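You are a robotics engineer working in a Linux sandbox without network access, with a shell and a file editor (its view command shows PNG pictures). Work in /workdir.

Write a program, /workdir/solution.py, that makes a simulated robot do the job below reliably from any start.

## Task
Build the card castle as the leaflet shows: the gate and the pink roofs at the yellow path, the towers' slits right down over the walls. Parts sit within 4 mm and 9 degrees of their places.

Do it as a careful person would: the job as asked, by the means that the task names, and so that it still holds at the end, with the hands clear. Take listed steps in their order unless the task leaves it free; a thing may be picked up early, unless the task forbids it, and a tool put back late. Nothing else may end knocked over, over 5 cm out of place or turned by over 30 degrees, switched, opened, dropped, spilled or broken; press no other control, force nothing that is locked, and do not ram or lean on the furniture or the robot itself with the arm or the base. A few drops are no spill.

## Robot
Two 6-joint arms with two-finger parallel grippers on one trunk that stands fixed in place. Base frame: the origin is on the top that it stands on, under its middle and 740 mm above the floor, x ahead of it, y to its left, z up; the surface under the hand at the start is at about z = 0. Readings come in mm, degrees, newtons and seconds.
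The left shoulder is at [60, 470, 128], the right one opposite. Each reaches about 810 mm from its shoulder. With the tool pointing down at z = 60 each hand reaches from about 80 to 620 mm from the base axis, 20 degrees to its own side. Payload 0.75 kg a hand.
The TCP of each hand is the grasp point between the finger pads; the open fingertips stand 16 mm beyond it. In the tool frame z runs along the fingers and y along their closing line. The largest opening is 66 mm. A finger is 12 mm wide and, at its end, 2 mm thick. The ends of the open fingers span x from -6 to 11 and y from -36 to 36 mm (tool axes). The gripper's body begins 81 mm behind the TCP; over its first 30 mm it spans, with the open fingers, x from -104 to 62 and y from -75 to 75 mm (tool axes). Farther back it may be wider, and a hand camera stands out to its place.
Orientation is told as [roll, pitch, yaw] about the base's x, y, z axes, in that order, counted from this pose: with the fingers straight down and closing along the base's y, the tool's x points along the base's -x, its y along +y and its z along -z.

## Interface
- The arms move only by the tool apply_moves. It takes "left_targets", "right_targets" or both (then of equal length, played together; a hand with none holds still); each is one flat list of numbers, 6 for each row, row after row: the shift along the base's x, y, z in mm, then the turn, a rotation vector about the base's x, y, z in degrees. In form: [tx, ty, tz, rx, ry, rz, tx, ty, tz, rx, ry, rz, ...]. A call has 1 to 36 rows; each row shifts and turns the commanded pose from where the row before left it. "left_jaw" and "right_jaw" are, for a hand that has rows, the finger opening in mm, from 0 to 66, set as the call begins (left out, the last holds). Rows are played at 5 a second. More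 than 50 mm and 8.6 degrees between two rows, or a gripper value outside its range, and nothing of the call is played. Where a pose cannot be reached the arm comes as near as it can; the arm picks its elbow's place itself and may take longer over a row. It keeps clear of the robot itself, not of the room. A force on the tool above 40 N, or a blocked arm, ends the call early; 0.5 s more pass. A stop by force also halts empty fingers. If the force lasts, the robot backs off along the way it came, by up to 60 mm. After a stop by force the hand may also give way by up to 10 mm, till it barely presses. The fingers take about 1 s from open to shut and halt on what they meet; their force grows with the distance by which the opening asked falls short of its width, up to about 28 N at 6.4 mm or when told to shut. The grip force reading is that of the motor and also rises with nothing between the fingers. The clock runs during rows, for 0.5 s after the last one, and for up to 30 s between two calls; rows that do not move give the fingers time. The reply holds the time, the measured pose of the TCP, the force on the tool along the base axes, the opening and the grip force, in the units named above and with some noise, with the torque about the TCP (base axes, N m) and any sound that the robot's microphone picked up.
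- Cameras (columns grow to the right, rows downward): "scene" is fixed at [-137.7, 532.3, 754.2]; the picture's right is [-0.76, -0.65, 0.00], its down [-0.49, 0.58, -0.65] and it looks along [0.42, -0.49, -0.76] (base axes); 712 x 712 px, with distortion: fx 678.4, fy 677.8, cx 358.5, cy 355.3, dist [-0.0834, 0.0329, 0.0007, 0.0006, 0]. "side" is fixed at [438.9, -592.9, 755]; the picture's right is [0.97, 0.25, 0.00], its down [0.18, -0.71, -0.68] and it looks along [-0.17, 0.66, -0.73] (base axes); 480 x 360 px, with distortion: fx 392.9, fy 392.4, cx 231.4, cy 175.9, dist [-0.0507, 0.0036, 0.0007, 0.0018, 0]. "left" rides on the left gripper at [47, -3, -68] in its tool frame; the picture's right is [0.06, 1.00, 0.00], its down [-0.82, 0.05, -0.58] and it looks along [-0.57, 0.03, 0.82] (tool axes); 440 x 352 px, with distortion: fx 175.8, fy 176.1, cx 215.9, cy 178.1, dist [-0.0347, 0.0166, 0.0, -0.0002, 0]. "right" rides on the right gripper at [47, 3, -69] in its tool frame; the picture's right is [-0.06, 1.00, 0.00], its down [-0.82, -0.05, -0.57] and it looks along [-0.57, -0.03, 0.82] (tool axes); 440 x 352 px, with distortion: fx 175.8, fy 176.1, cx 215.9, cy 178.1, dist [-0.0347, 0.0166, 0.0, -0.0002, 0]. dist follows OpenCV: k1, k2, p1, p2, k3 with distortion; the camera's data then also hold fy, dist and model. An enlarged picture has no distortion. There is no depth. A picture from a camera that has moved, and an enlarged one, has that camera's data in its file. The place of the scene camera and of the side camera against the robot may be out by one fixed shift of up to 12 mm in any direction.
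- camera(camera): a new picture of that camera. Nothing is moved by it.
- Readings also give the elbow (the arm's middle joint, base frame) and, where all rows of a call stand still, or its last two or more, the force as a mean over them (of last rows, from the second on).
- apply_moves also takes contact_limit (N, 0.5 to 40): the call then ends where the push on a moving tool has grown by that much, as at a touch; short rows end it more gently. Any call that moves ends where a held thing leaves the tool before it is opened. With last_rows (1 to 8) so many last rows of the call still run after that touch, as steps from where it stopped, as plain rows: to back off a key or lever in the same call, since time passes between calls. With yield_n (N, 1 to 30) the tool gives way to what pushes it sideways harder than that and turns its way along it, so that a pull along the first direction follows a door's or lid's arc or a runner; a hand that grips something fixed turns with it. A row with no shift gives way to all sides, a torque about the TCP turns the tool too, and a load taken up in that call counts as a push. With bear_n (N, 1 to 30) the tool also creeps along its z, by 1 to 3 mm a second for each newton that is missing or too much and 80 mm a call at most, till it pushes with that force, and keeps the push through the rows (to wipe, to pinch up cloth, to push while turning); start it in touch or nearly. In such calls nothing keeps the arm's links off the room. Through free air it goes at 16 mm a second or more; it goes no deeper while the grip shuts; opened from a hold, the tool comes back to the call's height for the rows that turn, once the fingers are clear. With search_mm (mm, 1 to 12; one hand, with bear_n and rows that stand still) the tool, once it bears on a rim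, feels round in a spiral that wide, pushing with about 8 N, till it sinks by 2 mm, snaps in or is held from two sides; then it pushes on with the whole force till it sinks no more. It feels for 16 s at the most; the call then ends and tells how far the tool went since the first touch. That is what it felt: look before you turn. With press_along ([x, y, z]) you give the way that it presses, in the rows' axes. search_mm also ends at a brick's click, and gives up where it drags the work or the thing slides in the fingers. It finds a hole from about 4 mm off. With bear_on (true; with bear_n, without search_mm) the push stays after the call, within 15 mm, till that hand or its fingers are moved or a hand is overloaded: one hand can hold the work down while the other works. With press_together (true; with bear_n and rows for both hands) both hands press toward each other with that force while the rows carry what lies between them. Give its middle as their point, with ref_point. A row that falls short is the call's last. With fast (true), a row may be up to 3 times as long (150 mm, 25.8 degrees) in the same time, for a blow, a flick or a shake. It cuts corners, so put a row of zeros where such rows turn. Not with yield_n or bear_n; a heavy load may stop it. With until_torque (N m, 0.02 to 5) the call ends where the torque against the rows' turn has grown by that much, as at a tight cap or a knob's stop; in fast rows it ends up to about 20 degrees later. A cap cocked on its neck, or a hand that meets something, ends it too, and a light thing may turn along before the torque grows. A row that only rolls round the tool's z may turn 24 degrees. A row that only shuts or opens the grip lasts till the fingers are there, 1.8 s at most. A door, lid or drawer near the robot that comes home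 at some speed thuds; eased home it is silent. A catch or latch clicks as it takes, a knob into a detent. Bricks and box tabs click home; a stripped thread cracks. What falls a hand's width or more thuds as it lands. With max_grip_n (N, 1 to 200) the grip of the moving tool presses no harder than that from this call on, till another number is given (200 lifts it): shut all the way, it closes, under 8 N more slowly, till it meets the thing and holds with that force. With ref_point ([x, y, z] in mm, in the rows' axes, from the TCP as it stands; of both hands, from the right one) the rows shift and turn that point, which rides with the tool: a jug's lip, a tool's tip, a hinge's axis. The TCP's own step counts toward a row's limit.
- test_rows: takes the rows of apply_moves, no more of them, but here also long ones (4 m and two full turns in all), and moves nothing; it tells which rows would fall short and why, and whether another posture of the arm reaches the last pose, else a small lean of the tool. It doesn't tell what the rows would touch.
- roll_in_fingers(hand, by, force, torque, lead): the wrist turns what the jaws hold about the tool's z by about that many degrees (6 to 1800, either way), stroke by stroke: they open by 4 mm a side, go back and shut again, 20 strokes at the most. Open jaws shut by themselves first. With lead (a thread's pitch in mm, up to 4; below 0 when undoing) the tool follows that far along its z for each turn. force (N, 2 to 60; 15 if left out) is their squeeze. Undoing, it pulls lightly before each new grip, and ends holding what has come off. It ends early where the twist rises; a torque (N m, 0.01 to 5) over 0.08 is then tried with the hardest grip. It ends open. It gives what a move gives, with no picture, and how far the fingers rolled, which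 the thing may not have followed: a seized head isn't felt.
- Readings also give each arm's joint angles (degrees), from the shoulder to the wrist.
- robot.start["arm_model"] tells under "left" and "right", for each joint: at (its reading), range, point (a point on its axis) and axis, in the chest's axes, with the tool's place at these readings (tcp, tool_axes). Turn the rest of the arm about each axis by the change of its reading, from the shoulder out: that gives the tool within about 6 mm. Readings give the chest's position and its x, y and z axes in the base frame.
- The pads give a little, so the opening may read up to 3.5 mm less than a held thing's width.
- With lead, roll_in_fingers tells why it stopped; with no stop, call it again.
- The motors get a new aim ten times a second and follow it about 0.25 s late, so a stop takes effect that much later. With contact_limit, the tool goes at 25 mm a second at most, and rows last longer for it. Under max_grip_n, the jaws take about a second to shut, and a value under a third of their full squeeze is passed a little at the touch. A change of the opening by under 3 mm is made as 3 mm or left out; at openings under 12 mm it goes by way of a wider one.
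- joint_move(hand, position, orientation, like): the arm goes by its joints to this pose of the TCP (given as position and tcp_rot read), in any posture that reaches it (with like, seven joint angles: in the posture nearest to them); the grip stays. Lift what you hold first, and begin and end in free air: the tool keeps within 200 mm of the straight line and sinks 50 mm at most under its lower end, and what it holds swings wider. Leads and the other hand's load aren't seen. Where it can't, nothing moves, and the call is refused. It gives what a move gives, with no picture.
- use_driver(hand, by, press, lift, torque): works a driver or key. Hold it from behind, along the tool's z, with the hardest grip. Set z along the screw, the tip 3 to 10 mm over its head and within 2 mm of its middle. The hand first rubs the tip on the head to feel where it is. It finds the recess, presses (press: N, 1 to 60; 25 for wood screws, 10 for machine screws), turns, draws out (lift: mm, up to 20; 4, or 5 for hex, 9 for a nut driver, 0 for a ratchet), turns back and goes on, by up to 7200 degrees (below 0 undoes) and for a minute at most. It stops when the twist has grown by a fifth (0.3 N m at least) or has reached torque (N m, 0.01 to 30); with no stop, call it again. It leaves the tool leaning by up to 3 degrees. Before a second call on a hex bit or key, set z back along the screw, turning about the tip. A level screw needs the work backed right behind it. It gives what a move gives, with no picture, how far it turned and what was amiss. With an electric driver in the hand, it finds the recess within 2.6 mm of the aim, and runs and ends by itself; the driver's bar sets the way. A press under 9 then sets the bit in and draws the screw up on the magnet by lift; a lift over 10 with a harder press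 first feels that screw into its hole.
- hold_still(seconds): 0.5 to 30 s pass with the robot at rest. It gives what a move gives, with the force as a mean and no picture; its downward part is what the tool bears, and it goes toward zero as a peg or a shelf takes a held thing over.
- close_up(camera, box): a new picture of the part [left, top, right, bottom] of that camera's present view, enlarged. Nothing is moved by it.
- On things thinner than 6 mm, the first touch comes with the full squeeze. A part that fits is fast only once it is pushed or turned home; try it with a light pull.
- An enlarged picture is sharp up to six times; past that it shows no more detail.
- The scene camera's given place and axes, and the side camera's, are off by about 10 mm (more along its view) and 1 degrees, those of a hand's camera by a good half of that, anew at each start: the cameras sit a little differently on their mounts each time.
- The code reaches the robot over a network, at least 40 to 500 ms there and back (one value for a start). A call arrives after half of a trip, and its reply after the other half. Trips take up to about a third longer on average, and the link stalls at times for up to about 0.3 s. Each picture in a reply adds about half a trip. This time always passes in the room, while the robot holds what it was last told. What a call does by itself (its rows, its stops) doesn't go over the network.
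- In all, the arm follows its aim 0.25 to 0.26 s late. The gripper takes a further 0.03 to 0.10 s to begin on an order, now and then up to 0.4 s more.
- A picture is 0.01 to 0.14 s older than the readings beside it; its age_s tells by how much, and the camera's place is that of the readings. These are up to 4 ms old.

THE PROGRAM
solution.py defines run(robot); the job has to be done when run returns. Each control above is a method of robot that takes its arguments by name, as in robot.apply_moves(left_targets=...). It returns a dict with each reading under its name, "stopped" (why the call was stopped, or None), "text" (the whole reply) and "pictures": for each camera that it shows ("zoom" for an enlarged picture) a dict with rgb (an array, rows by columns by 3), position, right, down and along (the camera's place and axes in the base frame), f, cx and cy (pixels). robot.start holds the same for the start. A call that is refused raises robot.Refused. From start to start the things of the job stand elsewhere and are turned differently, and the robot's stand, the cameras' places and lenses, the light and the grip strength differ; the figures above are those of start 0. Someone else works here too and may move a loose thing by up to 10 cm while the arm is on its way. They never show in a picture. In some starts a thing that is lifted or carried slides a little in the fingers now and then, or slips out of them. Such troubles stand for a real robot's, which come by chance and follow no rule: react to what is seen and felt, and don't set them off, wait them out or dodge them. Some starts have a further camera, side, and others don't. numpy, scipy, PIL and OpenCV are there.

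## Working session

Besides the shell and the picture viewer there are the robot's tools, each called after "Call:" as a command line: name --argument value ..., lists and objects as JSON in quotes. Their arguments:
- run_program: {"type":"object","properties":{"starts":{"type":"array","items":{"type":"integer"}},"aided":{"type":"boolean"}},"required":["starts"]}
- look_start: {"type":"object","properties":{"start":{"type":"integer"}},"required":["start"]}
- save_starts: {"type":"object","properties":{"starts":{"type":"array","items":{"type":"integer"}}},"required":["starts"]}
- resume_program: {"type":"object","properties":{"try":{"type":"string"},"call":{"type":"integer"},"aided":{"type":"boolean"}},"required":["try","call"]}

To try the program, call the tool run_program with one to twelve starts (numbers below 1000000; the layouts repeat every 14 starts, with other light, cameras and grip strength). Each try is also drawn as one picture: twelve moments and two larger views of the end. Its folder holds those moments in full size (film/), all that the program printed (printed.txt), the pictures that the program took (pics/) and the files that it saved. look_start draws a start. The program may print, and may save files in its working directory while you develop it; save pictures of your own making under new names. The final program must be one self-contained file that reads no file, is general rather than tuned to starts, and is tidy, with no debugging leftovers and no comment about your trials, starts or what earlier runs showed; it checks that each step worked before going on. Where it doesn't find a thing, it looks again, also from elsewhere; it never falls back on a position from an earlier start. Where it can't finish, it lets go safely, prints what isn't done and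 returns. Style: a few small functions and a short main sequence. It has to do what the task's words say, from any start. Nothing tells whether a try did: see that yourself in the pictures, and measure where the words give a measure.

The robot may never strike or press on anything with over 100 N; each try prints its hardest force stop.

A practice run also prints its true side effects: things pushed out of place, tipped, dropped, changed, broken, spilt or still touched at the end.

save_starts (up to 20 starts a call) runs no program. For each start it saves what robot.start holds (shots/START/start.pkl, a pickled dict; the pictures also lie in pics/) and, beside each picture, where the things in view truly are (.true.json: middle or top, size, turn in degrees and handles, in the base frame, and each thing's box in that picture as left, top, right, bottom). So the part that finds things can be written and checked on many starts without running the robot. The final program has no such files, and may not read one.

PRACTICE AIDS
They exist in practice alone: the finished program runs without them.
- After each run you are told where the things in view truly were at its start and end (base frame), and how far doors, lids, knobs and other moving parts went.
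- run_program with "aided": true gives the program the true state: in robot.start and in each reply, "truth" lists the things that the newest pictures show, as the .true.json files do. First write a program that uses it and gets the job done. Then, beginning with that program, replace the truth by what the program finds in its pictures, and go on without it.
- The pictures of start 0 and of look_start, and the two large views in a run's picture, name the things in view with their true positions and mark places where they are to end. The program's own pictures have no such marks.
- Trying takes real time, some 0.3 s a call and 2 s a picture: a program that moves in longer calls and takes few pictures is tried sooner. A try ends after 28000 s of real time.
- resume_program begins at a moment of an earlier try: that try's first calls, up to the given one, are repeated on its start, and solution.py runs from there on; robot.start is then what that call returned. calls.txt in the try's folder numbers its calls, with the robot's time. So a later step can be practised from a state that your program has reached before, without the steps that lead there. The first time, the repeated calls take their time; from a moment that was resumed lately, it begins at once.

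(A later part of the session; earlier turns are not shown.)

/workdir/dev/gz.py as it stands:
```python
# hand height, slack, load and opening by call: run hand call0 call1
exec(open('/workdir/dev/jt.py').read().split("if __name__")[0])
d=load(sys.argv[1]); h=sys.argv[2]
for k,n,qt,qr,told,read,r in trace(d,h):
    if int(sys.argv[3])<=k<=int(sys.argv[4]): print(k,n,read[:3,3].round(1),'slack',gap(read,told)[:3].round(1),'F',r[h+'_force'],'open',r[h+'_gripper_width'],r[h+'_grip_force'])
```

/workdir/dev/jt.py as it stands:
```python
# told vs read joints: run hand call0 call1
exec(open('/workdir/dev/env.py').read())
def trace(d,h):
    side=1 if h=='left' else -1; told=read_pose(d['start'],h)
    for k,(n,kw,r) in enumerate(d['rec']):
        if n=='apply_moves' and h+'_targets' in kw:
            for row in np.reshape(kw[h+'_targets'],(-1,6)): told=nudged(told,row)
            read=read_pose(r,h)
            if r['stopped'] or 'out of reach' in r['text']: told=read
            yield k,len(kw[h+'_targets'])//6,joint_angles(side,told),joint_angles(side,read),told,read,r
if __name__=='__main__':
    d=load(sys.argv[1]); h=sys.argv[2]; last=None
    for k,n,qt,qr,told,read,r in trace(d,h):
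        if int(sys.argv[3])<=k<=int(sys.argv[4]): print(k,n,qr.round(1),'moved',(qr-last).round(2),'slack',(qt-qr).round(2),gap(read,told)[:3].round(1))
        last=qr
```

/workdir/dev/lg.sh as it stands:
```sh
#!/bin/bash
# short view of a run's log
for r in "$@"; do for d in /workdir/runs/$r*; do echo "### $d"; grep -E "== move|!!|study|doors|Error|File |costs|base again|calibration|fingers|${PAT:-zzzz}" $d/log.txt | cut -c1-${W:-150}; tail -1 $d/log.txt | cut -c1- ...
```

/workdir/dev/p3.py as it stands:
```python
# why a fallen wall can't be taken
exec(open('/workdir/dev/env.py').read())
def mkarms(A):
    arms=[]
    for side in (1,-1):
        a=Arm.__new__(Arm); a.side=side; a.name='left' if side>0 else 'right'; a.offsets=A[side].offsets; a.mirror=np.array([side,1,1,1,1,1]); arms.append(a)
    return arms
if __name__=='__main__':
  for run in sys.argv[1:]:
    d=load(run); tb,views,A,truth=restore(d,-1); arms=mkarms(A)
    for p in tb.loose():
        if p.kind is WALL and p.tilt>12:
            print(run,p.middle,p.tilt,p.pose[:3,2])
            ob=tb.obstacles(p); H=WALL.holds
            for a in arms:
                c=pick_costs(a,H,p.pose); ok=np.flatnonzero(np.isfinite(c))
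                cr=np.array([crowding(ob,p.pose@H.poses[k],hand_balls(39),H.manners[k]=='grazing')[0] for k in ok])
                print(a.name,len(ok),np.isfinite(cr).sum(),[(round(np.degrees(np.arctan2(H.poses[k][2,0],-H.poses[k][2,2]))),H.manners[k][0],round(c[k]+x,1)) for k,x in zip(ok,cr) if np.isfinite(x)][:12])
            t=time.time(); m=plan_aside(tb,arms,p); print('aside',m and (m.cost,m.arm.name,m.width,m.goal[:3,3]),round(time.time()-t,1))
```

View /tmp/b.png

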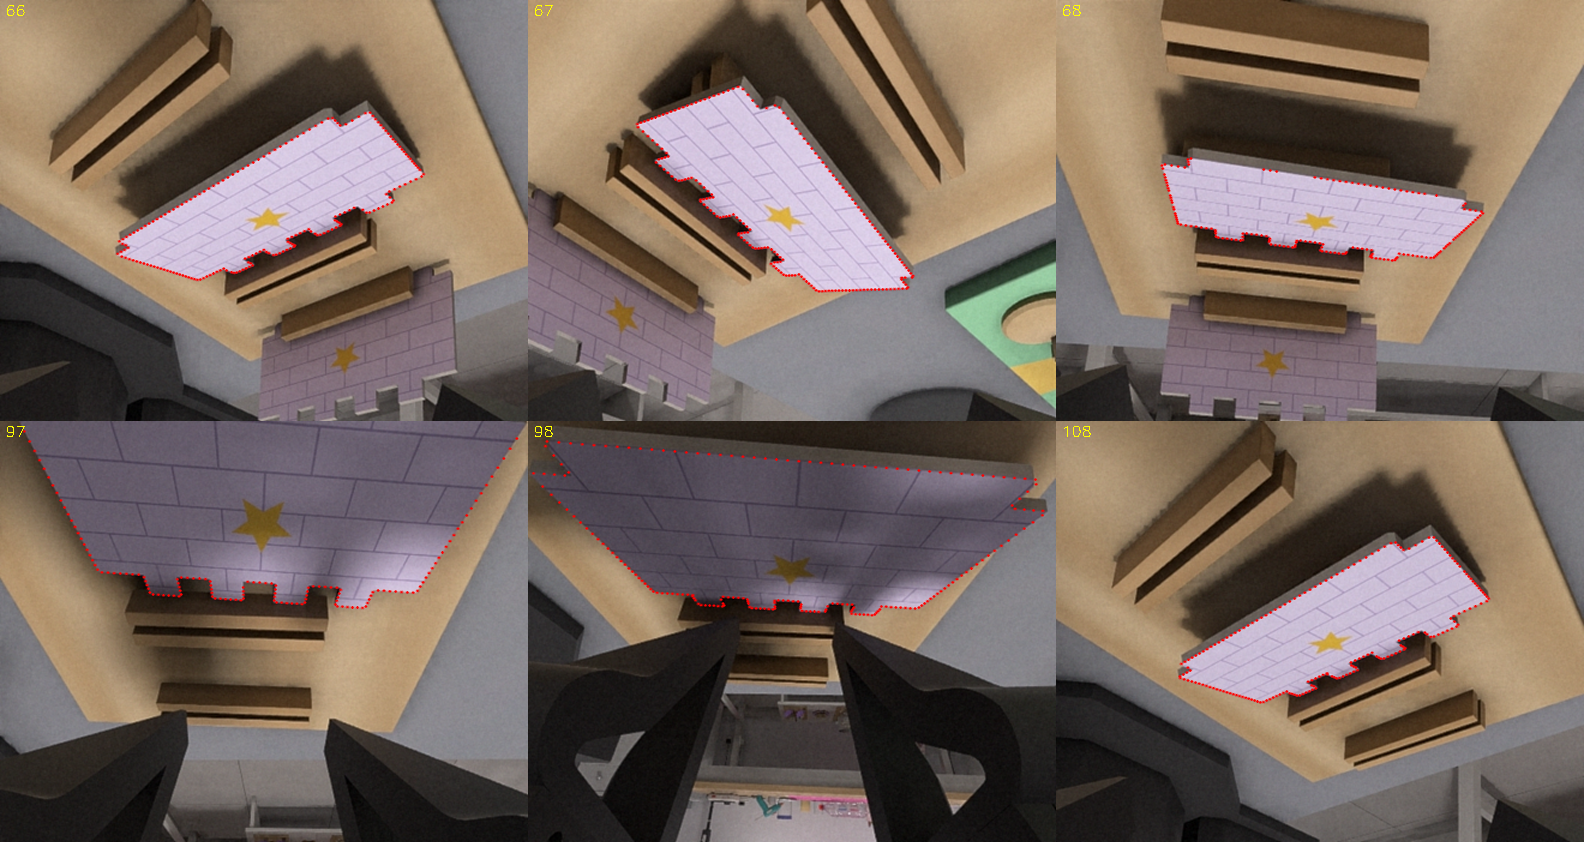

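View /tmp/a.png

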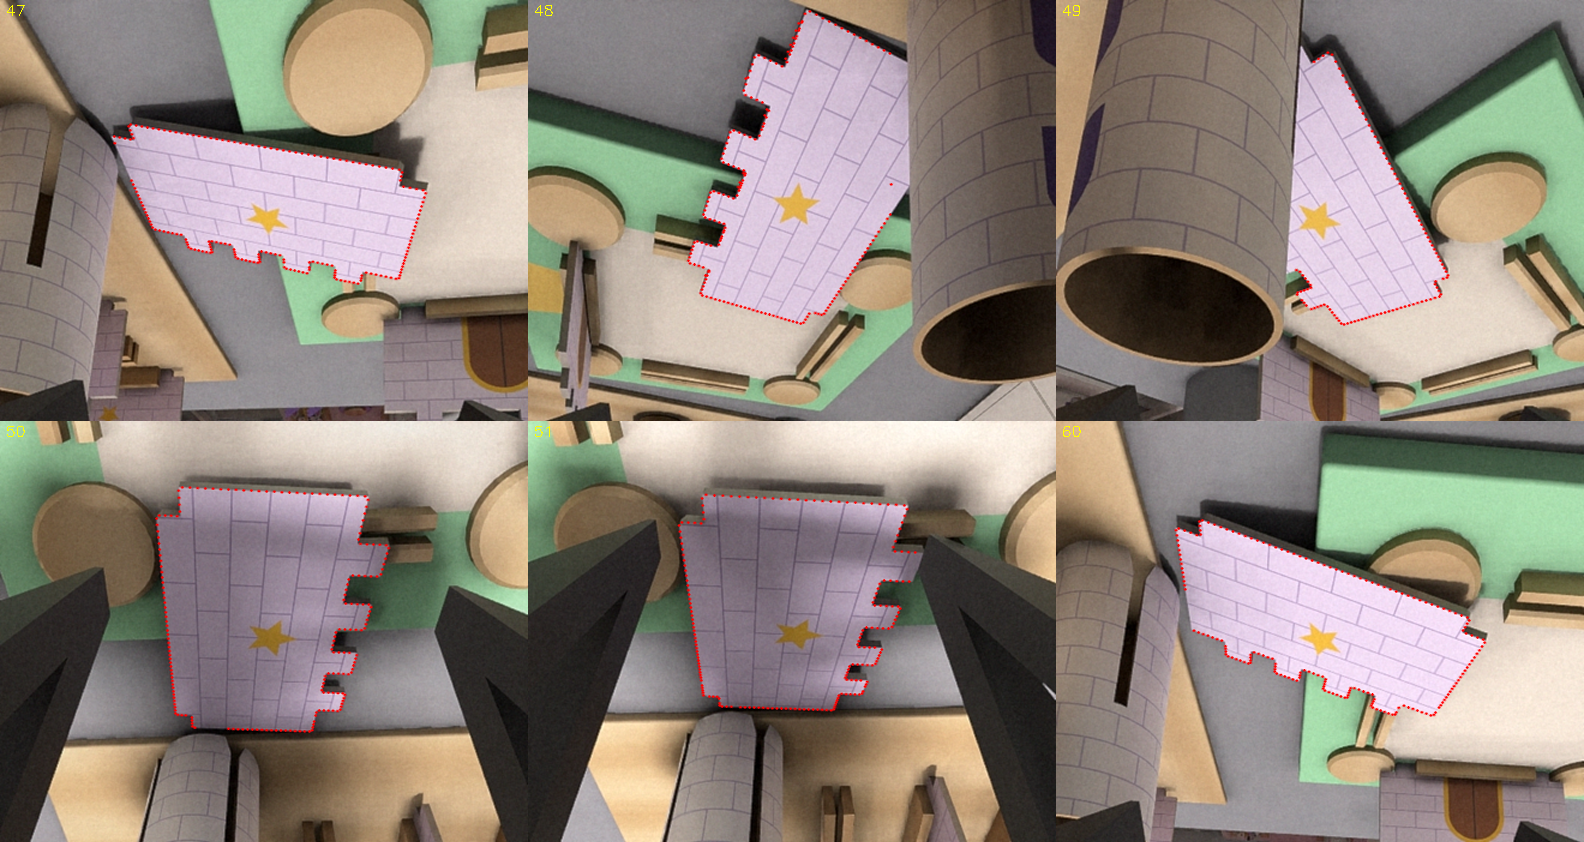

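```bash
cd /workdir; export OMP_NUM_THREADS=1; python3 dev/p3.py 043_start18 043_start20 043_start12; python3 dev/gz.py 043_start18 left 361 369; python3 dev/gz.py 043_start20 left 240 254
```

```text
043_start18 [ 73.65 240.19  23.4 ] 110.59419511866979 [-0.93  0.09 -0.35]
left 12 9 [(-140, 'g', np.float64(17.8)), (-135, 'g', np.float64(19.8)), (135, 'g', np.float64(24.0)), (-140, 'g', np.float64(20.4)), (135, 'g', np.float64(26.8)), (-140, 'g', np.float64(18.8)), (-135, 'g', np.float64(19.7)), (130, 'g', np.float64(25.3)), (135, 'g', np.float64(23.3))]
right 0 0 []
aside (np.float64(35.094614103487764), 'left', np.int64(33), array([270.04, 406.  ,  -1.48])) 4.6
043_start20 [202.57 120.84  16.65] 92.22900670303189 [-1.    0.07 -0.04]
left 72 1 [(-140, 'g', np.float64(20.4))]
right 0 0 []
aside (np.float64(13.133865020576382), 'left', np.float64(55.0), array([338.45, 432.35,  -1.48])) 6.8
043_start12 [ 51.14 133.74  14.32] 90.80081079857943 [ 0.81  0.58 -0.01]
left 72 37 [(-45, 'p', np.float64(2.0)), (-65, 'g', np.float64(10.4)), (-60, 'g', np.float64(8.3)), (-55, 'g', np.float64(7.0)), (-50, 'g', np.float64(6.1)), (-45, 'g', np.float64(5.5)), (40, 'p', np.float64(12.3)), (45, 'p', np.float64(11.2)), (40, 'g', np.float64(15.7)), (45, 'g', np.float64(14.6)), (50, 'g', np.float64(14.8)), (55, 'g', np.float64(15.2))]
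right 0 0 []
aside (np.float64(22.62861456368258), 'left', np.int64(33), array([188.34, 259.91,   4.52])) 3.1
361 12 [ 50.  248.2  87. ] slack [ 1.8 -4.3  3.8] F [1.0, -3.6, -0.3] open 38.8 0.1
363 6 [ 49.8 248.7  42.1] slack [ 2.1 -2.9 -0.2] F [0.0, -0.1, 2.0] open 38.8 0.0
364 1 [ 50.8 250.1  41.1] slack [ 2.  -3.7  2.6] F [0.3, -3.8, -0.5] open 38.8 0.0
366 3 [ 50.8 250.3  36.6] slack [ 0.3 -2.6  0. ] F [0.9, 0.4, 1.6] open 38.8 0.1
367 2 [ 50.6 250.   36. ] slack [-0.1 -2.4 -1.5] F [3.1, 0.9, 9.7] open 37.8 0.1
368 3 [ 50.8 248.7  35.4] slack [-1.1 -0.7 -4.6] F [4.1, 8.0, 21.7] open 37.2 0.0
369 3 [ 50.5 248.4  35. ] slack [-0.8 -0.4 -4.2] F [3.5, 6.2, 20.7] open 44.0 0.0
241 5 [175.6  76.7  48.4] slack [ 1.3 -1.8  1.3] F [0.8, -0.9, 1.9] open 61.7 0.0
242 2 [176.3  76.2  50.9] slack [ 2.1 -6.  13.1] F [-0.4, -1.8, -2.5] open 61.7 0.0
244 3 [177.1  75.6  47.5] slack [-0.8 -1.9  0.9] F [0.0, -0.2, 2.3] open 61.7 0.0
245 2 [177.1  75.3  45.6] slack [-1.3 -1.3  0.3] F [1.4, -0.2, 2.4] open 61.7 0.1
246 2 [176.7  76.3  41.8] slack [-1.4 -1.7  1. ] F [0.9, -0.3, 1.7] open 61.7 0.1
247 1 [176.2  76.5  40. ] slack [-0.2 -5.   3.7] F [-1.0, 2.1, 1.1] open 61.7 0.1
248 2 [176.5  75.7  38.9] slack [ 0.9 -5.4  2.9] F [-1.8, 5.3, 4.5] open 61.7 0.5
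249 1 [176.6  74.3  38.9] slack [ 0.1 -0.7 -0.4] F [0.6, 0.4, 11.8] open 62.0 1.4
250 2 [176.5  74.4  39. ] slack [ 0.3  1.4 -1.4] F [-0.1, -1.2, 7.9] open 61.7 0.0
251 8 [172.2  75.   38.3] slack [ 4.6  0.8 -0.7] F [-1.4, -1.5, 7.2] open 0.0 9.4
252 7 [175.9  76.3  55.9] slack [ 2.6 -6.  13.6] F [-0.3, -1.1, -3.3] open 0.0 8.7
253 4 [176.6  76.4  85.1] slack [ 1.8 -5.2 14.6] F [1.0, -1.4, -3.8] open 0.0 9.1
254 3 [176.8  76.1  85.9] slack [ 1.6 -4.9 13.8] F [-0.2, 0.6, -2.9] open 7.9 0.1
```

```bash
cd /workdir; PAT="refit|gripped" W=170 dev/lg.sh 043_start3 | sed -n '/338 == move/,/414 base/p;/466 == move/,/523 base/p';  PAT="refit|gripped" W=170 dev/lg.sh 043_start12 | sed -n '/514 == move/,/577 base/p;/663 == move/,$p'; cat dev/p4.py dev/p5.py
```

```text
  338 == move gate [ 52. 137.  11.] None [298. 242.   2.] left 36.01 -140.0 200
  341 refit gate [ 1.23 -0.27  0.66  0.18 -0.32 -0.23] 1.0 [106] #21
  342 refit gate [ 0.12 -0.13  0.5   0.08 -0.02 -0.25] 0.98 [116] #22
  350 gripped 32.8 3.4 [ 0.54 -0.01  1.37  0.13 -0.22  0.23]
  359 refit gate [ -0.84  -2.27  12.2   -1.12 -13.97  -3.07] 0.54 [41] #23
  364 !! TROUBLE there is nowhere to put the gate 218
  414 base again [ 1.84  2.99  0.46  0.3   0.09 -0.17] 0.87
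  466 == move gate [ 53. 135.  11.] None [317. 388.   2.] left 38.61 -140.0 295
  467 refit gate [ 1.59 -0.37  0.85  0.14 -0.33 -0.19] 1.0 [102] #30
  468 refit gate [-0.2  -0.28  0.2   0.05 -0.03 -0.13] 0.97 [110] #31
  474 gripped 32.8 4.3 [ 0.21 -0.21  1.27  0.14 -0.01  0.62]
  480 refit gate [ -0.85  -2.35  11.98  -1.21 -14.26  -2.57] 0.78 [64] #32
  483 !! TROUBLE there is nowhere to put the gate 313
  523 base again [ 1.77  2.83  0.52  0.28  0.12 -0.22] 0.87
  514 == move wall [ 43. 127.  15.] None [294. 265.  -1.] left 38.44 -135.0 363
  515 refit wall [ 0.19 -0.16 -0.43 -0.23 -0.43  0.19] 1.0 [115] #125
  516 refit wall [ 0.05 -0.03 -0.23 -0.13  0.1  -0.06] 0.96 [124] #126
  519 gripped 32.5 6.6 [ 0.3  -0.29  2.58 -0.28 -0.23 -0.1 ]
  526 refit wall [ -3.32   0.59  12.75  12.89 -11.46   2.02] 0.81 [95] #127
  528 !! TROUBLE there is nowhere to put the wall 375
  548 refit wall [ 0.01  0.03 -0.05 -0.13 -0.01 -0.  ] 0.81 [172] #131 #132
  549 refit wall [-0.12 -0.03 -0.11 -0.05 -0.55 -0.04] 0.79 [193] #133 #134
  549 refit gate [-0.06  0.13  0.04  0.09 -0.02  0.13] 0.73 [136] #135 #136
  577 base again [ 1.43  2.05 -1.84 -0.01  0.05 -0.09] 0.85
  663 == move wall [ 45. 128.  15.] None [303. 248.   2.] left 38.16 -140.0 518
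  664 refit wall [ 0.14  0.06 -0.65 -0.13 -0.36  0.13] 0.99 [102] #159
  665 refit wall [-0.02 -0.26 -0.1  -0.19  0.17 -0.06] 0.94 [108] #160
  668 gripped 10.1 10.5 [ 0.71  0.51  3.71  0.14 -0.01  0.2 ]
  670 !! TROUBLE the wall isn't in the fingers 531
  670 !! TROUBLE the wall isn't in the fingers 531
# can fallen walls be taken? crude drop model
exec(open('/workdir/dev/p2.py').read().split("def plan(s)")[0])
def field(tb,part):
    P=tb.obstacles(part).data; H=np.zeros((400,600))
    racks=[apply(T,skin(S,2)) for S,T in tb.scenery(but=part) if S is RACK]
    P=np.concatenate([P[np.hypot(*P[:,:2].T)>58],apply(tb.base,skin(BASE,2)),skin([Solid('black',rings((47,0),(47,150)),traced=False)],2),*racks])
    i,j=((P[:,:2]+[200,600])/2).round().astype(int).clip(0,[399,599]).T
    np.maximum.at(H,(i,j),P[:,2]); return cv2.morphologyEx(H,cv2.MORPH_CLOSE,np.ones((3,3)))
CL=skin(WALL.solids,4)
def height(H,T):
    P=apply(T,CL); i,j=((P[:,:2]+[200,600])/2).round().astype(int).clip(0,[399,599]).T
    return (H[i,j]-P[:,2]).max()
def fall(H,xy,yaw,side,rng):
    T=frame(yaw*Z,[*xy,0]); T=shifted(T,height(H,T)*Z)
    def com(T): return apply(T,30*Z)[2]
    for _ in range(200):   # tip over the foot
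        best=None
        for step in ([side*3,0,0],[side*3,2,0],[side*3,-2,0],[0,2,0],[0,-2,0],[side*3,0,3],[side*3,0,-3],[side*6,0,0]):
            U=T@frame(step); U=shifted(U,height(H,U)*Z)
            if com(U)<com(T)+0.3*(angle(T[:3,2],Z)<10 and step[0]!=0)-0.02 and (best is None or com(U)<com(best)): best=U
        if best is None: break
        T=best
    return T
def one(s):
    tb,arms=setup(s); rng=np.random.default_rng(s); out=[]
    while len(tb.built())<4:
        m=next(filter(None,possible_moves(tb,arms,*tb.work_left()[0])),None)
        if m.part.kind is WALL:
            H=field(tb,m.part); p0=m.part.pose
            for k in range(N):
                share=rng.uniform(0.1,1); a,b=[joint_angles(m.arm.side,shifted(T@m.grasp,60*Z)) for T in (p0,m.goal)]
                T=tool_pose(m.arm.side,a+share*(b-a))@inv(m.grasp)
                m.part.pose=fall(H,T[:2,3]+rng.normal(0,6,2),heading(T[:,0])+rng.normal(0,8),rng.choice([-1,1]),rng)
                if m.part.middle[2]>62: continue
                name,places=tb.work_left()[0]
                q=plan_building(tb,arms,[m.part],places) or plan_aside(tb,arms,m.part)
                out.append((s,len(tb.built()),m.part.pose,q and (q.cost,q.width,q.place,np.degrees(np.arctan2(q.grasp[2,0],-q.grasp[2,2])))))
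                print(s,len(tb.built()),m.part.middle.round(),round(m.part.tilt),m.part.pose[:3,2].round(1),'NONE' if q is None else f'{q.cost:.0f} w{q.width} {q.place} {out[-1][3][3]:.0f} {q.manner}',flush=True)
        m.part.pose,m.part.place=m.goal,m.place; m.part.moves+=m.place is None
    return out
N=3
if __name__=='__main__':
    with Pool(2) as P: R_=sum(P.map(one,eval(sys.argv[1]),1),[])
    pickle.dump(R_,open('/tmp/falls.pkl','wb')); print(sum(r[3] is None for r in R_),'of',len(R_))
exec(open('/workdir/dev/p4.py').read().split("def one(s)")[0])
F=pickle.load(open('/tmp/falls.pkl','rb'))
def state(s,n):
    tb,arms=setup(s)
    while True:
        m=next(filter(None,possible_moves(tb,arms,*tb.work_left()[0])),None)
        if m.part.kind is WALL and len(tb.built())==n: return tb,arms,m.part
        m.part.pose,m.part.place=m.goal,m.place; m.part.moves+=m.place is None
ims=[]
for s,n,pose,q in F:
    if q is not None: continue
    tb,arms,p=state(s,n); p.pose=pose; ob=tb.obstacles(p); o=f'{s} {n} {p.middle.round()} {p.tilt:.0f}'
    for H in (WALL.holds,BY_THE_END):
        for a in arms:
            c=pick_costs(a,H,p.pose); ok=np.flatnonzero(np.isfinite(c)); balls=hand_balls(H.widths[0]+6); balls=balls[balls[:,2]<5]
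            room=[(clearance(ob,raised(p.pose@H.poses[k],(0,20,45,70)),balls).min(),k) for k in ok]
            o+=f' | {a.name[0]} {len(ok)}'
            if room:
                r,k=max(room); T=p.pose@H.poses[k]; C=apply(T,balls[:,:3]); dd=np.minimum(ob.query(C)[0],C[:,2]-2)-balls[:,3]
                o+=f' room {r:.1f} lean {np.degrees(np.arctan2(H.poses[k][2,0],-H.poses[k][2,2])):.0f} ball {balls[dd.argmin(),:3].round()} at {C[dd.argmin()].round()}'
    print(o); picture(tb,'/tmp/c.png',[(apply(pose,WALL.coarse),(0,0,255))]); ims.append(cv2.imread('/tmp/c.png')[330:720,200:700])
PL.grid(ims,4,'/tmp/a.png')
```

```bash
cd /workdir; for r in runs/03[3-9]* runs/04[01]*; do if grep -q "TROUBLE" $r/log.txt 2>/dev/null; then echo "# $r"; grep -B30 "TROUBLE" $r/log.txt | grep -E "== move|TROUBLE" | cut -c1-120; fi; done | head -90
```

```text
# runs/034_start10
  389 == move tower [ 221. -125.   31.] None [294. 390.   0.] left 1.39 -30.0 128
  425 == move gate [ 88. 212.  39.] 0 [116.  -7.  12.] left 1.37 -40.0 159
  467 !! TROUBLE stopped in row 4 (left hand): the held thing left the tool; the commanded pose is now the measured one 
  790 !! TROUBLE no gate can be taken 238
  856 !! TROUBLE no gate can be taken 296
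# runs/034_start11
  822 == move pink roof [   2. -253.   39.] None [ 204. -234.    6.] right 2.77 -40.0 594
  917 == move pink roof [  98. -296.   41.] None [ 252. -378.    0.] right 0.86 -20.0 628
  949 == move blue roof [  -2. -327.   40.] 10 [110.  28.  97.] right 11.31 -55.0 665
  950 !! TROUBLE out of reach 666
 1003 !! TROUBLE no blue roof can be taken 724
 1048 !! TROUBLE no blue roof can be taken 775
# runs/034_start3
  972 == move pink roof [ 151. -300.   41.] 9 [144. -86. 103.] right 0.13 -30.0 635
  976 !! TROUBLE a pink roof isn't where it was 637
# runs/034_start5
  896 !! TROUBLE the castle isn't where it was 465
# runs/039_start10
  511 == move blue roof [ 143. -224.   40.] 10 [244. -77.  98.] right 0.01 -20.0 558
  514 !! TROUBLE a blue roof isn't where it was 560
  619 == move pink roof [  -5. -175.   38.] 8 [120.  58. 100.] right 13.49 -60.0 730
  627 !! TROUBLE out of reach 744
# runs/039_start11
  420 == move blue roof [  -2. -327.   41.] 10 [110.  27.  97.] right 12.69 -55.0 580
  425 !! TROUBLE stopped in row 4 (right hand): the held thing left the tool; the commanded pose is now the measured one
  454 == move blue roof [  -2. -326.   41.] 10 [113.  30.  98.] right 17.51 -55.0 653
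  461 !! TROUBLE stopped in row 4 (right hand): the held thing left the tool; the commanded pose is now the measured one
# runs/039_start24
  578 == move pink roof [  -5. -176.   37.] 8 [119.  58.  99.] right 12.91 -60.0 692
  584 !! TROUBLE out of reach 700
# runs/039_start25
  458 == move blue roof [ 102. -211.   41.] 11 [ 101. -105.   99.] right 0.71 -35.0 552
  460 !! TROUBLE a blue roof isn't where it was 554
  562 == move pink roof [   5. -253.   40.] None [ 210. -276.    6.] right 3.53 -40.0 649
  613 == move pink roof [ 100. -297.   40.] None [ 300. -456.    0.] right 0.8 -20.0 680
  648 !! TROUBLE no blue roof can be taken 718
  694 !! TROUBLE no blue roof can be taken 769
  740 !! TROUBLE no blue roof can be taken 821
# runs/040_start11
  558 !! TROUBLE the tower sits badly in the fingers 593
# runs/040_start16
  734 == move pink roof [ 140. -321.   41.] 9 [102. -92. 102.] right 0.78 -35.0 684
  735 !! TROUBLE out of reach 687
# runs/040_start25
  596 == move blue roof [  -2. -328.   40.] None [  37. -318.   10.] right 10.63 -45.0 612
  602 !! TROUBLE stopped in row 17 (right hand): the held thing left the tool; the commanded pose is now the measured on
# runs/041_start1
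  278 == move wall [  4. 201.  39.] 1 [203. -71.  12.] left 2.86 -40.0 241
  288 !! TROUBLE stopped in row 23 (left hand): the held thing left the tool; the commanded pose is now the measured one
# runs/041_start10
  228 == move tower [ 221. -125.   32.] None [324. 432.   0.] left 1.37 -30.0 129
  254 == move gate [ 88. 212.  39.] 0 [117.  -7.  12.] left 1.38 -40.0 163
  262 !! TROUBLE stopped in row 4 (left hand): the held thing left the tool; the commanded pose is now the measured one 
  679 == move pink roof [  -4. -176.   38.] None [ 202. -264.   10.] right 8.07 -65.0 753
  700 !! TROUBLE the pink roof didn't stay where it was put 781
# runs/041_start11
  463 == move blue roof [ 103. -211.   40.] 11 [ 102. -101.  101.] right 0.74 -35.0 534
  466 !! TROUBLE a blue roof isn't where it was 536
# runs/041_start3
  202 == move gate [ 51. 219.  38.] 0 [144. -23.  12.] left 1.54 -40.0 131
  210 !! TROUBLE stopped in row 14 (left hand): the held thing left the tool; the commanded pose is now the measured one
  596 !! TROUBLE not all that is built sits in its place 669
  640 == move pink roof [ 150. -300.   40.] 9 [142. -88. 100.] right 0.15 -30.0 732
  643 !! TROUBLE a pink roof isn't where it was 734
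# runs/041_start7
  606 == move tower [-47. 273.  23.] None [289. 482.  22.] left 28.04 -135.0 531
  646 !! TROUBLE stopped in row 2 (left hand): the force on the tool passed its limit at 40 N (the readings are from aft
```

```bash
cd /workdir; sed -n '244,256p' runs/043_start20/calls.txt | cut -c1-150; cat > solution.py <<'EOF'
import numpy as np
from PIL import Image
def run(robot):
    ims=[]
    def pic():
        ims.append(robot.close_up(camera="left", box=[130,110,310,254])["pictures"]["zoom"]["rgb"])
    pic()
    for jaw in (58,55,52,48,40):
        r=robot.apply_moves(left_targets=[0]*18,left_jaw=jaw,max_grip_n=6)
        print(jaw,r["left_gripper_width"],r["left_position"],r["left_force"],[ (t["centre"],t["yaw"],t["tilt"]) for t in r.get("truth",[]) if "wall" in t["name"] and t["tilt"]>50])
        pic()
    Image.fromarray(np.vstack([np.hstack(ims[:3]),np.hstack(ims[3:])])).save("seq.png")
EOF
```

```text
244 521.7 s close_up
245 523.3 s apply_moves
246 524.4 s apply_moves
247 525.5 s apply_moves
248 526.5 s apply_moves
249 527.6 s apply_moves
250 528.6 s apply_moves
251 529.9 s apply_moves
252 536.4 s apply_moves
253 538.6 s apply_moves
254 540.1 s apply_moves
255 541.7 s apply_moves
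256 545.2 s apply_moves
```

Call:
resume_program --try "043_start20" --call 251 --aided true

```text
start 20: the program ran to its end; ended at 539 s after 11 calls; force stops 0; side effects: ca wall2 is still touched; picture: runs/044_start20/film.png
truly, at the start (base frame, mm): castle base middle [166.0, 26.0, 10.0], turned -90.0 degrees; gate wall middle [74.0, 264.0, 38.0], turned -90.0 degrees; slit tower middle [217.0, 312.0, 54.0], turned 156.0 degrees; pink tower roof middle [21.0, -148.0, 39.0], turned -84.0 degrees; castle wall middle [119.0, 264.0, 38.0], turned -90.0 degrees; slit tower middle [209.0, 192.0, 54.0], turned -135.0 degrees; pink tower roof middle [141.0, -248.0, 39.0], turned 82.0 degrees; castle wall middle [164.0, 264.0, 38.0], turned -90.0 degrees; slit tower middle [258.0, -146.0, 54.0], turned 157.0 degrees; blue tower roof middle [16.0, -285.0, 36.0], turned 112.0 degrees; castle wall middle [29.0, 265.0, 38.0], turned -90.0 degrees; slit tower middle [256.0, -259.0, 54.0], turned -142.0 degrees; blue tower roof middle [153.0, -163.0, 39.0], turned 82.0 degrees; coin chute middle [330.0, -645.0, 46.0], turned -180.0 degrees; wall board middle [144.0, 264.0, 10.0], turned -90.0 degrees; tower board middle [147.0, -205.0, 3.0], turned -98.0 degrees
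truly, at the end (base frame, mm): castle base middle [166.0, 26.0, 10.0], turned -90.0 degrees; gate wall middle [102.0, 27.0, 44.0], turned -90.0 degrees; slit tower middle [217.0, 312.0, 54.0], turned 156.0 degrees; pink tower roof middle [21.0, -148.0, 39.0], turned -84.0 degrees; castle wall middle [119.0, 264.0, 38.0], turned -90.0 degrees; slit tower middle [211.0, 196.0, 54.0], turned -128.0 degrees; pink tower roof middle [141.0, -248.0, 39.0], turned 82.0 degrees; castle wall middle [188.0, 121.0, 22.0], turned -97.0 degrees; slit tower middle [258.0, -146.0, 54.0], turned 157.0 degrees; blue tower roof middle [16.0, -285.0, 36.0], turned 112.0 degrees; castle wall middle [29.0, 265.0, 38.0], turned -90.0 degrees; slit tower middle [256.0, -259.0, 54.0], turned -142.0 degrees; blue tower roof middle [153.0, -163.0, 39.0], turned 82.0 degrees; wall board middle [144.0, 264.0, 10.0], turned -90.0 degrees; castle leaflet middle [455.0, 47.0, 133.0], turned -78.0 degrees; tower board middle [147.0, -205.0, 3.0], turned -98.0 degrees
58 58.7 [175.4, 74.6, 38.9] [-0.1, 0.6, 6.5] [([184.0, 122.0, 22.0], -97.0, 90)]
55 54.8 [174.2, 74.5, 38.9] [-0.7, -1.8, 7.2] [([185.0, 122.0, 22.0], -97.0, 90)]
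52 51.8 [173.3, 74.5, 38.9] [-0.7, -3.0, 8.3] [([185.0, 122.0, 22.0], -98.0, 90)]
48 48.8 [172.8, 74.8, 38.7] [-1.2, 0.7, 6.3] [([186.0, 122.0, 22.0], -98.0, 90)]
40 40.9 [171.1, 74.5, 38.6] [-1.4, -0.7, 9.5] [([188.0, 121.0, 22.0], -97.0, 90)]
```

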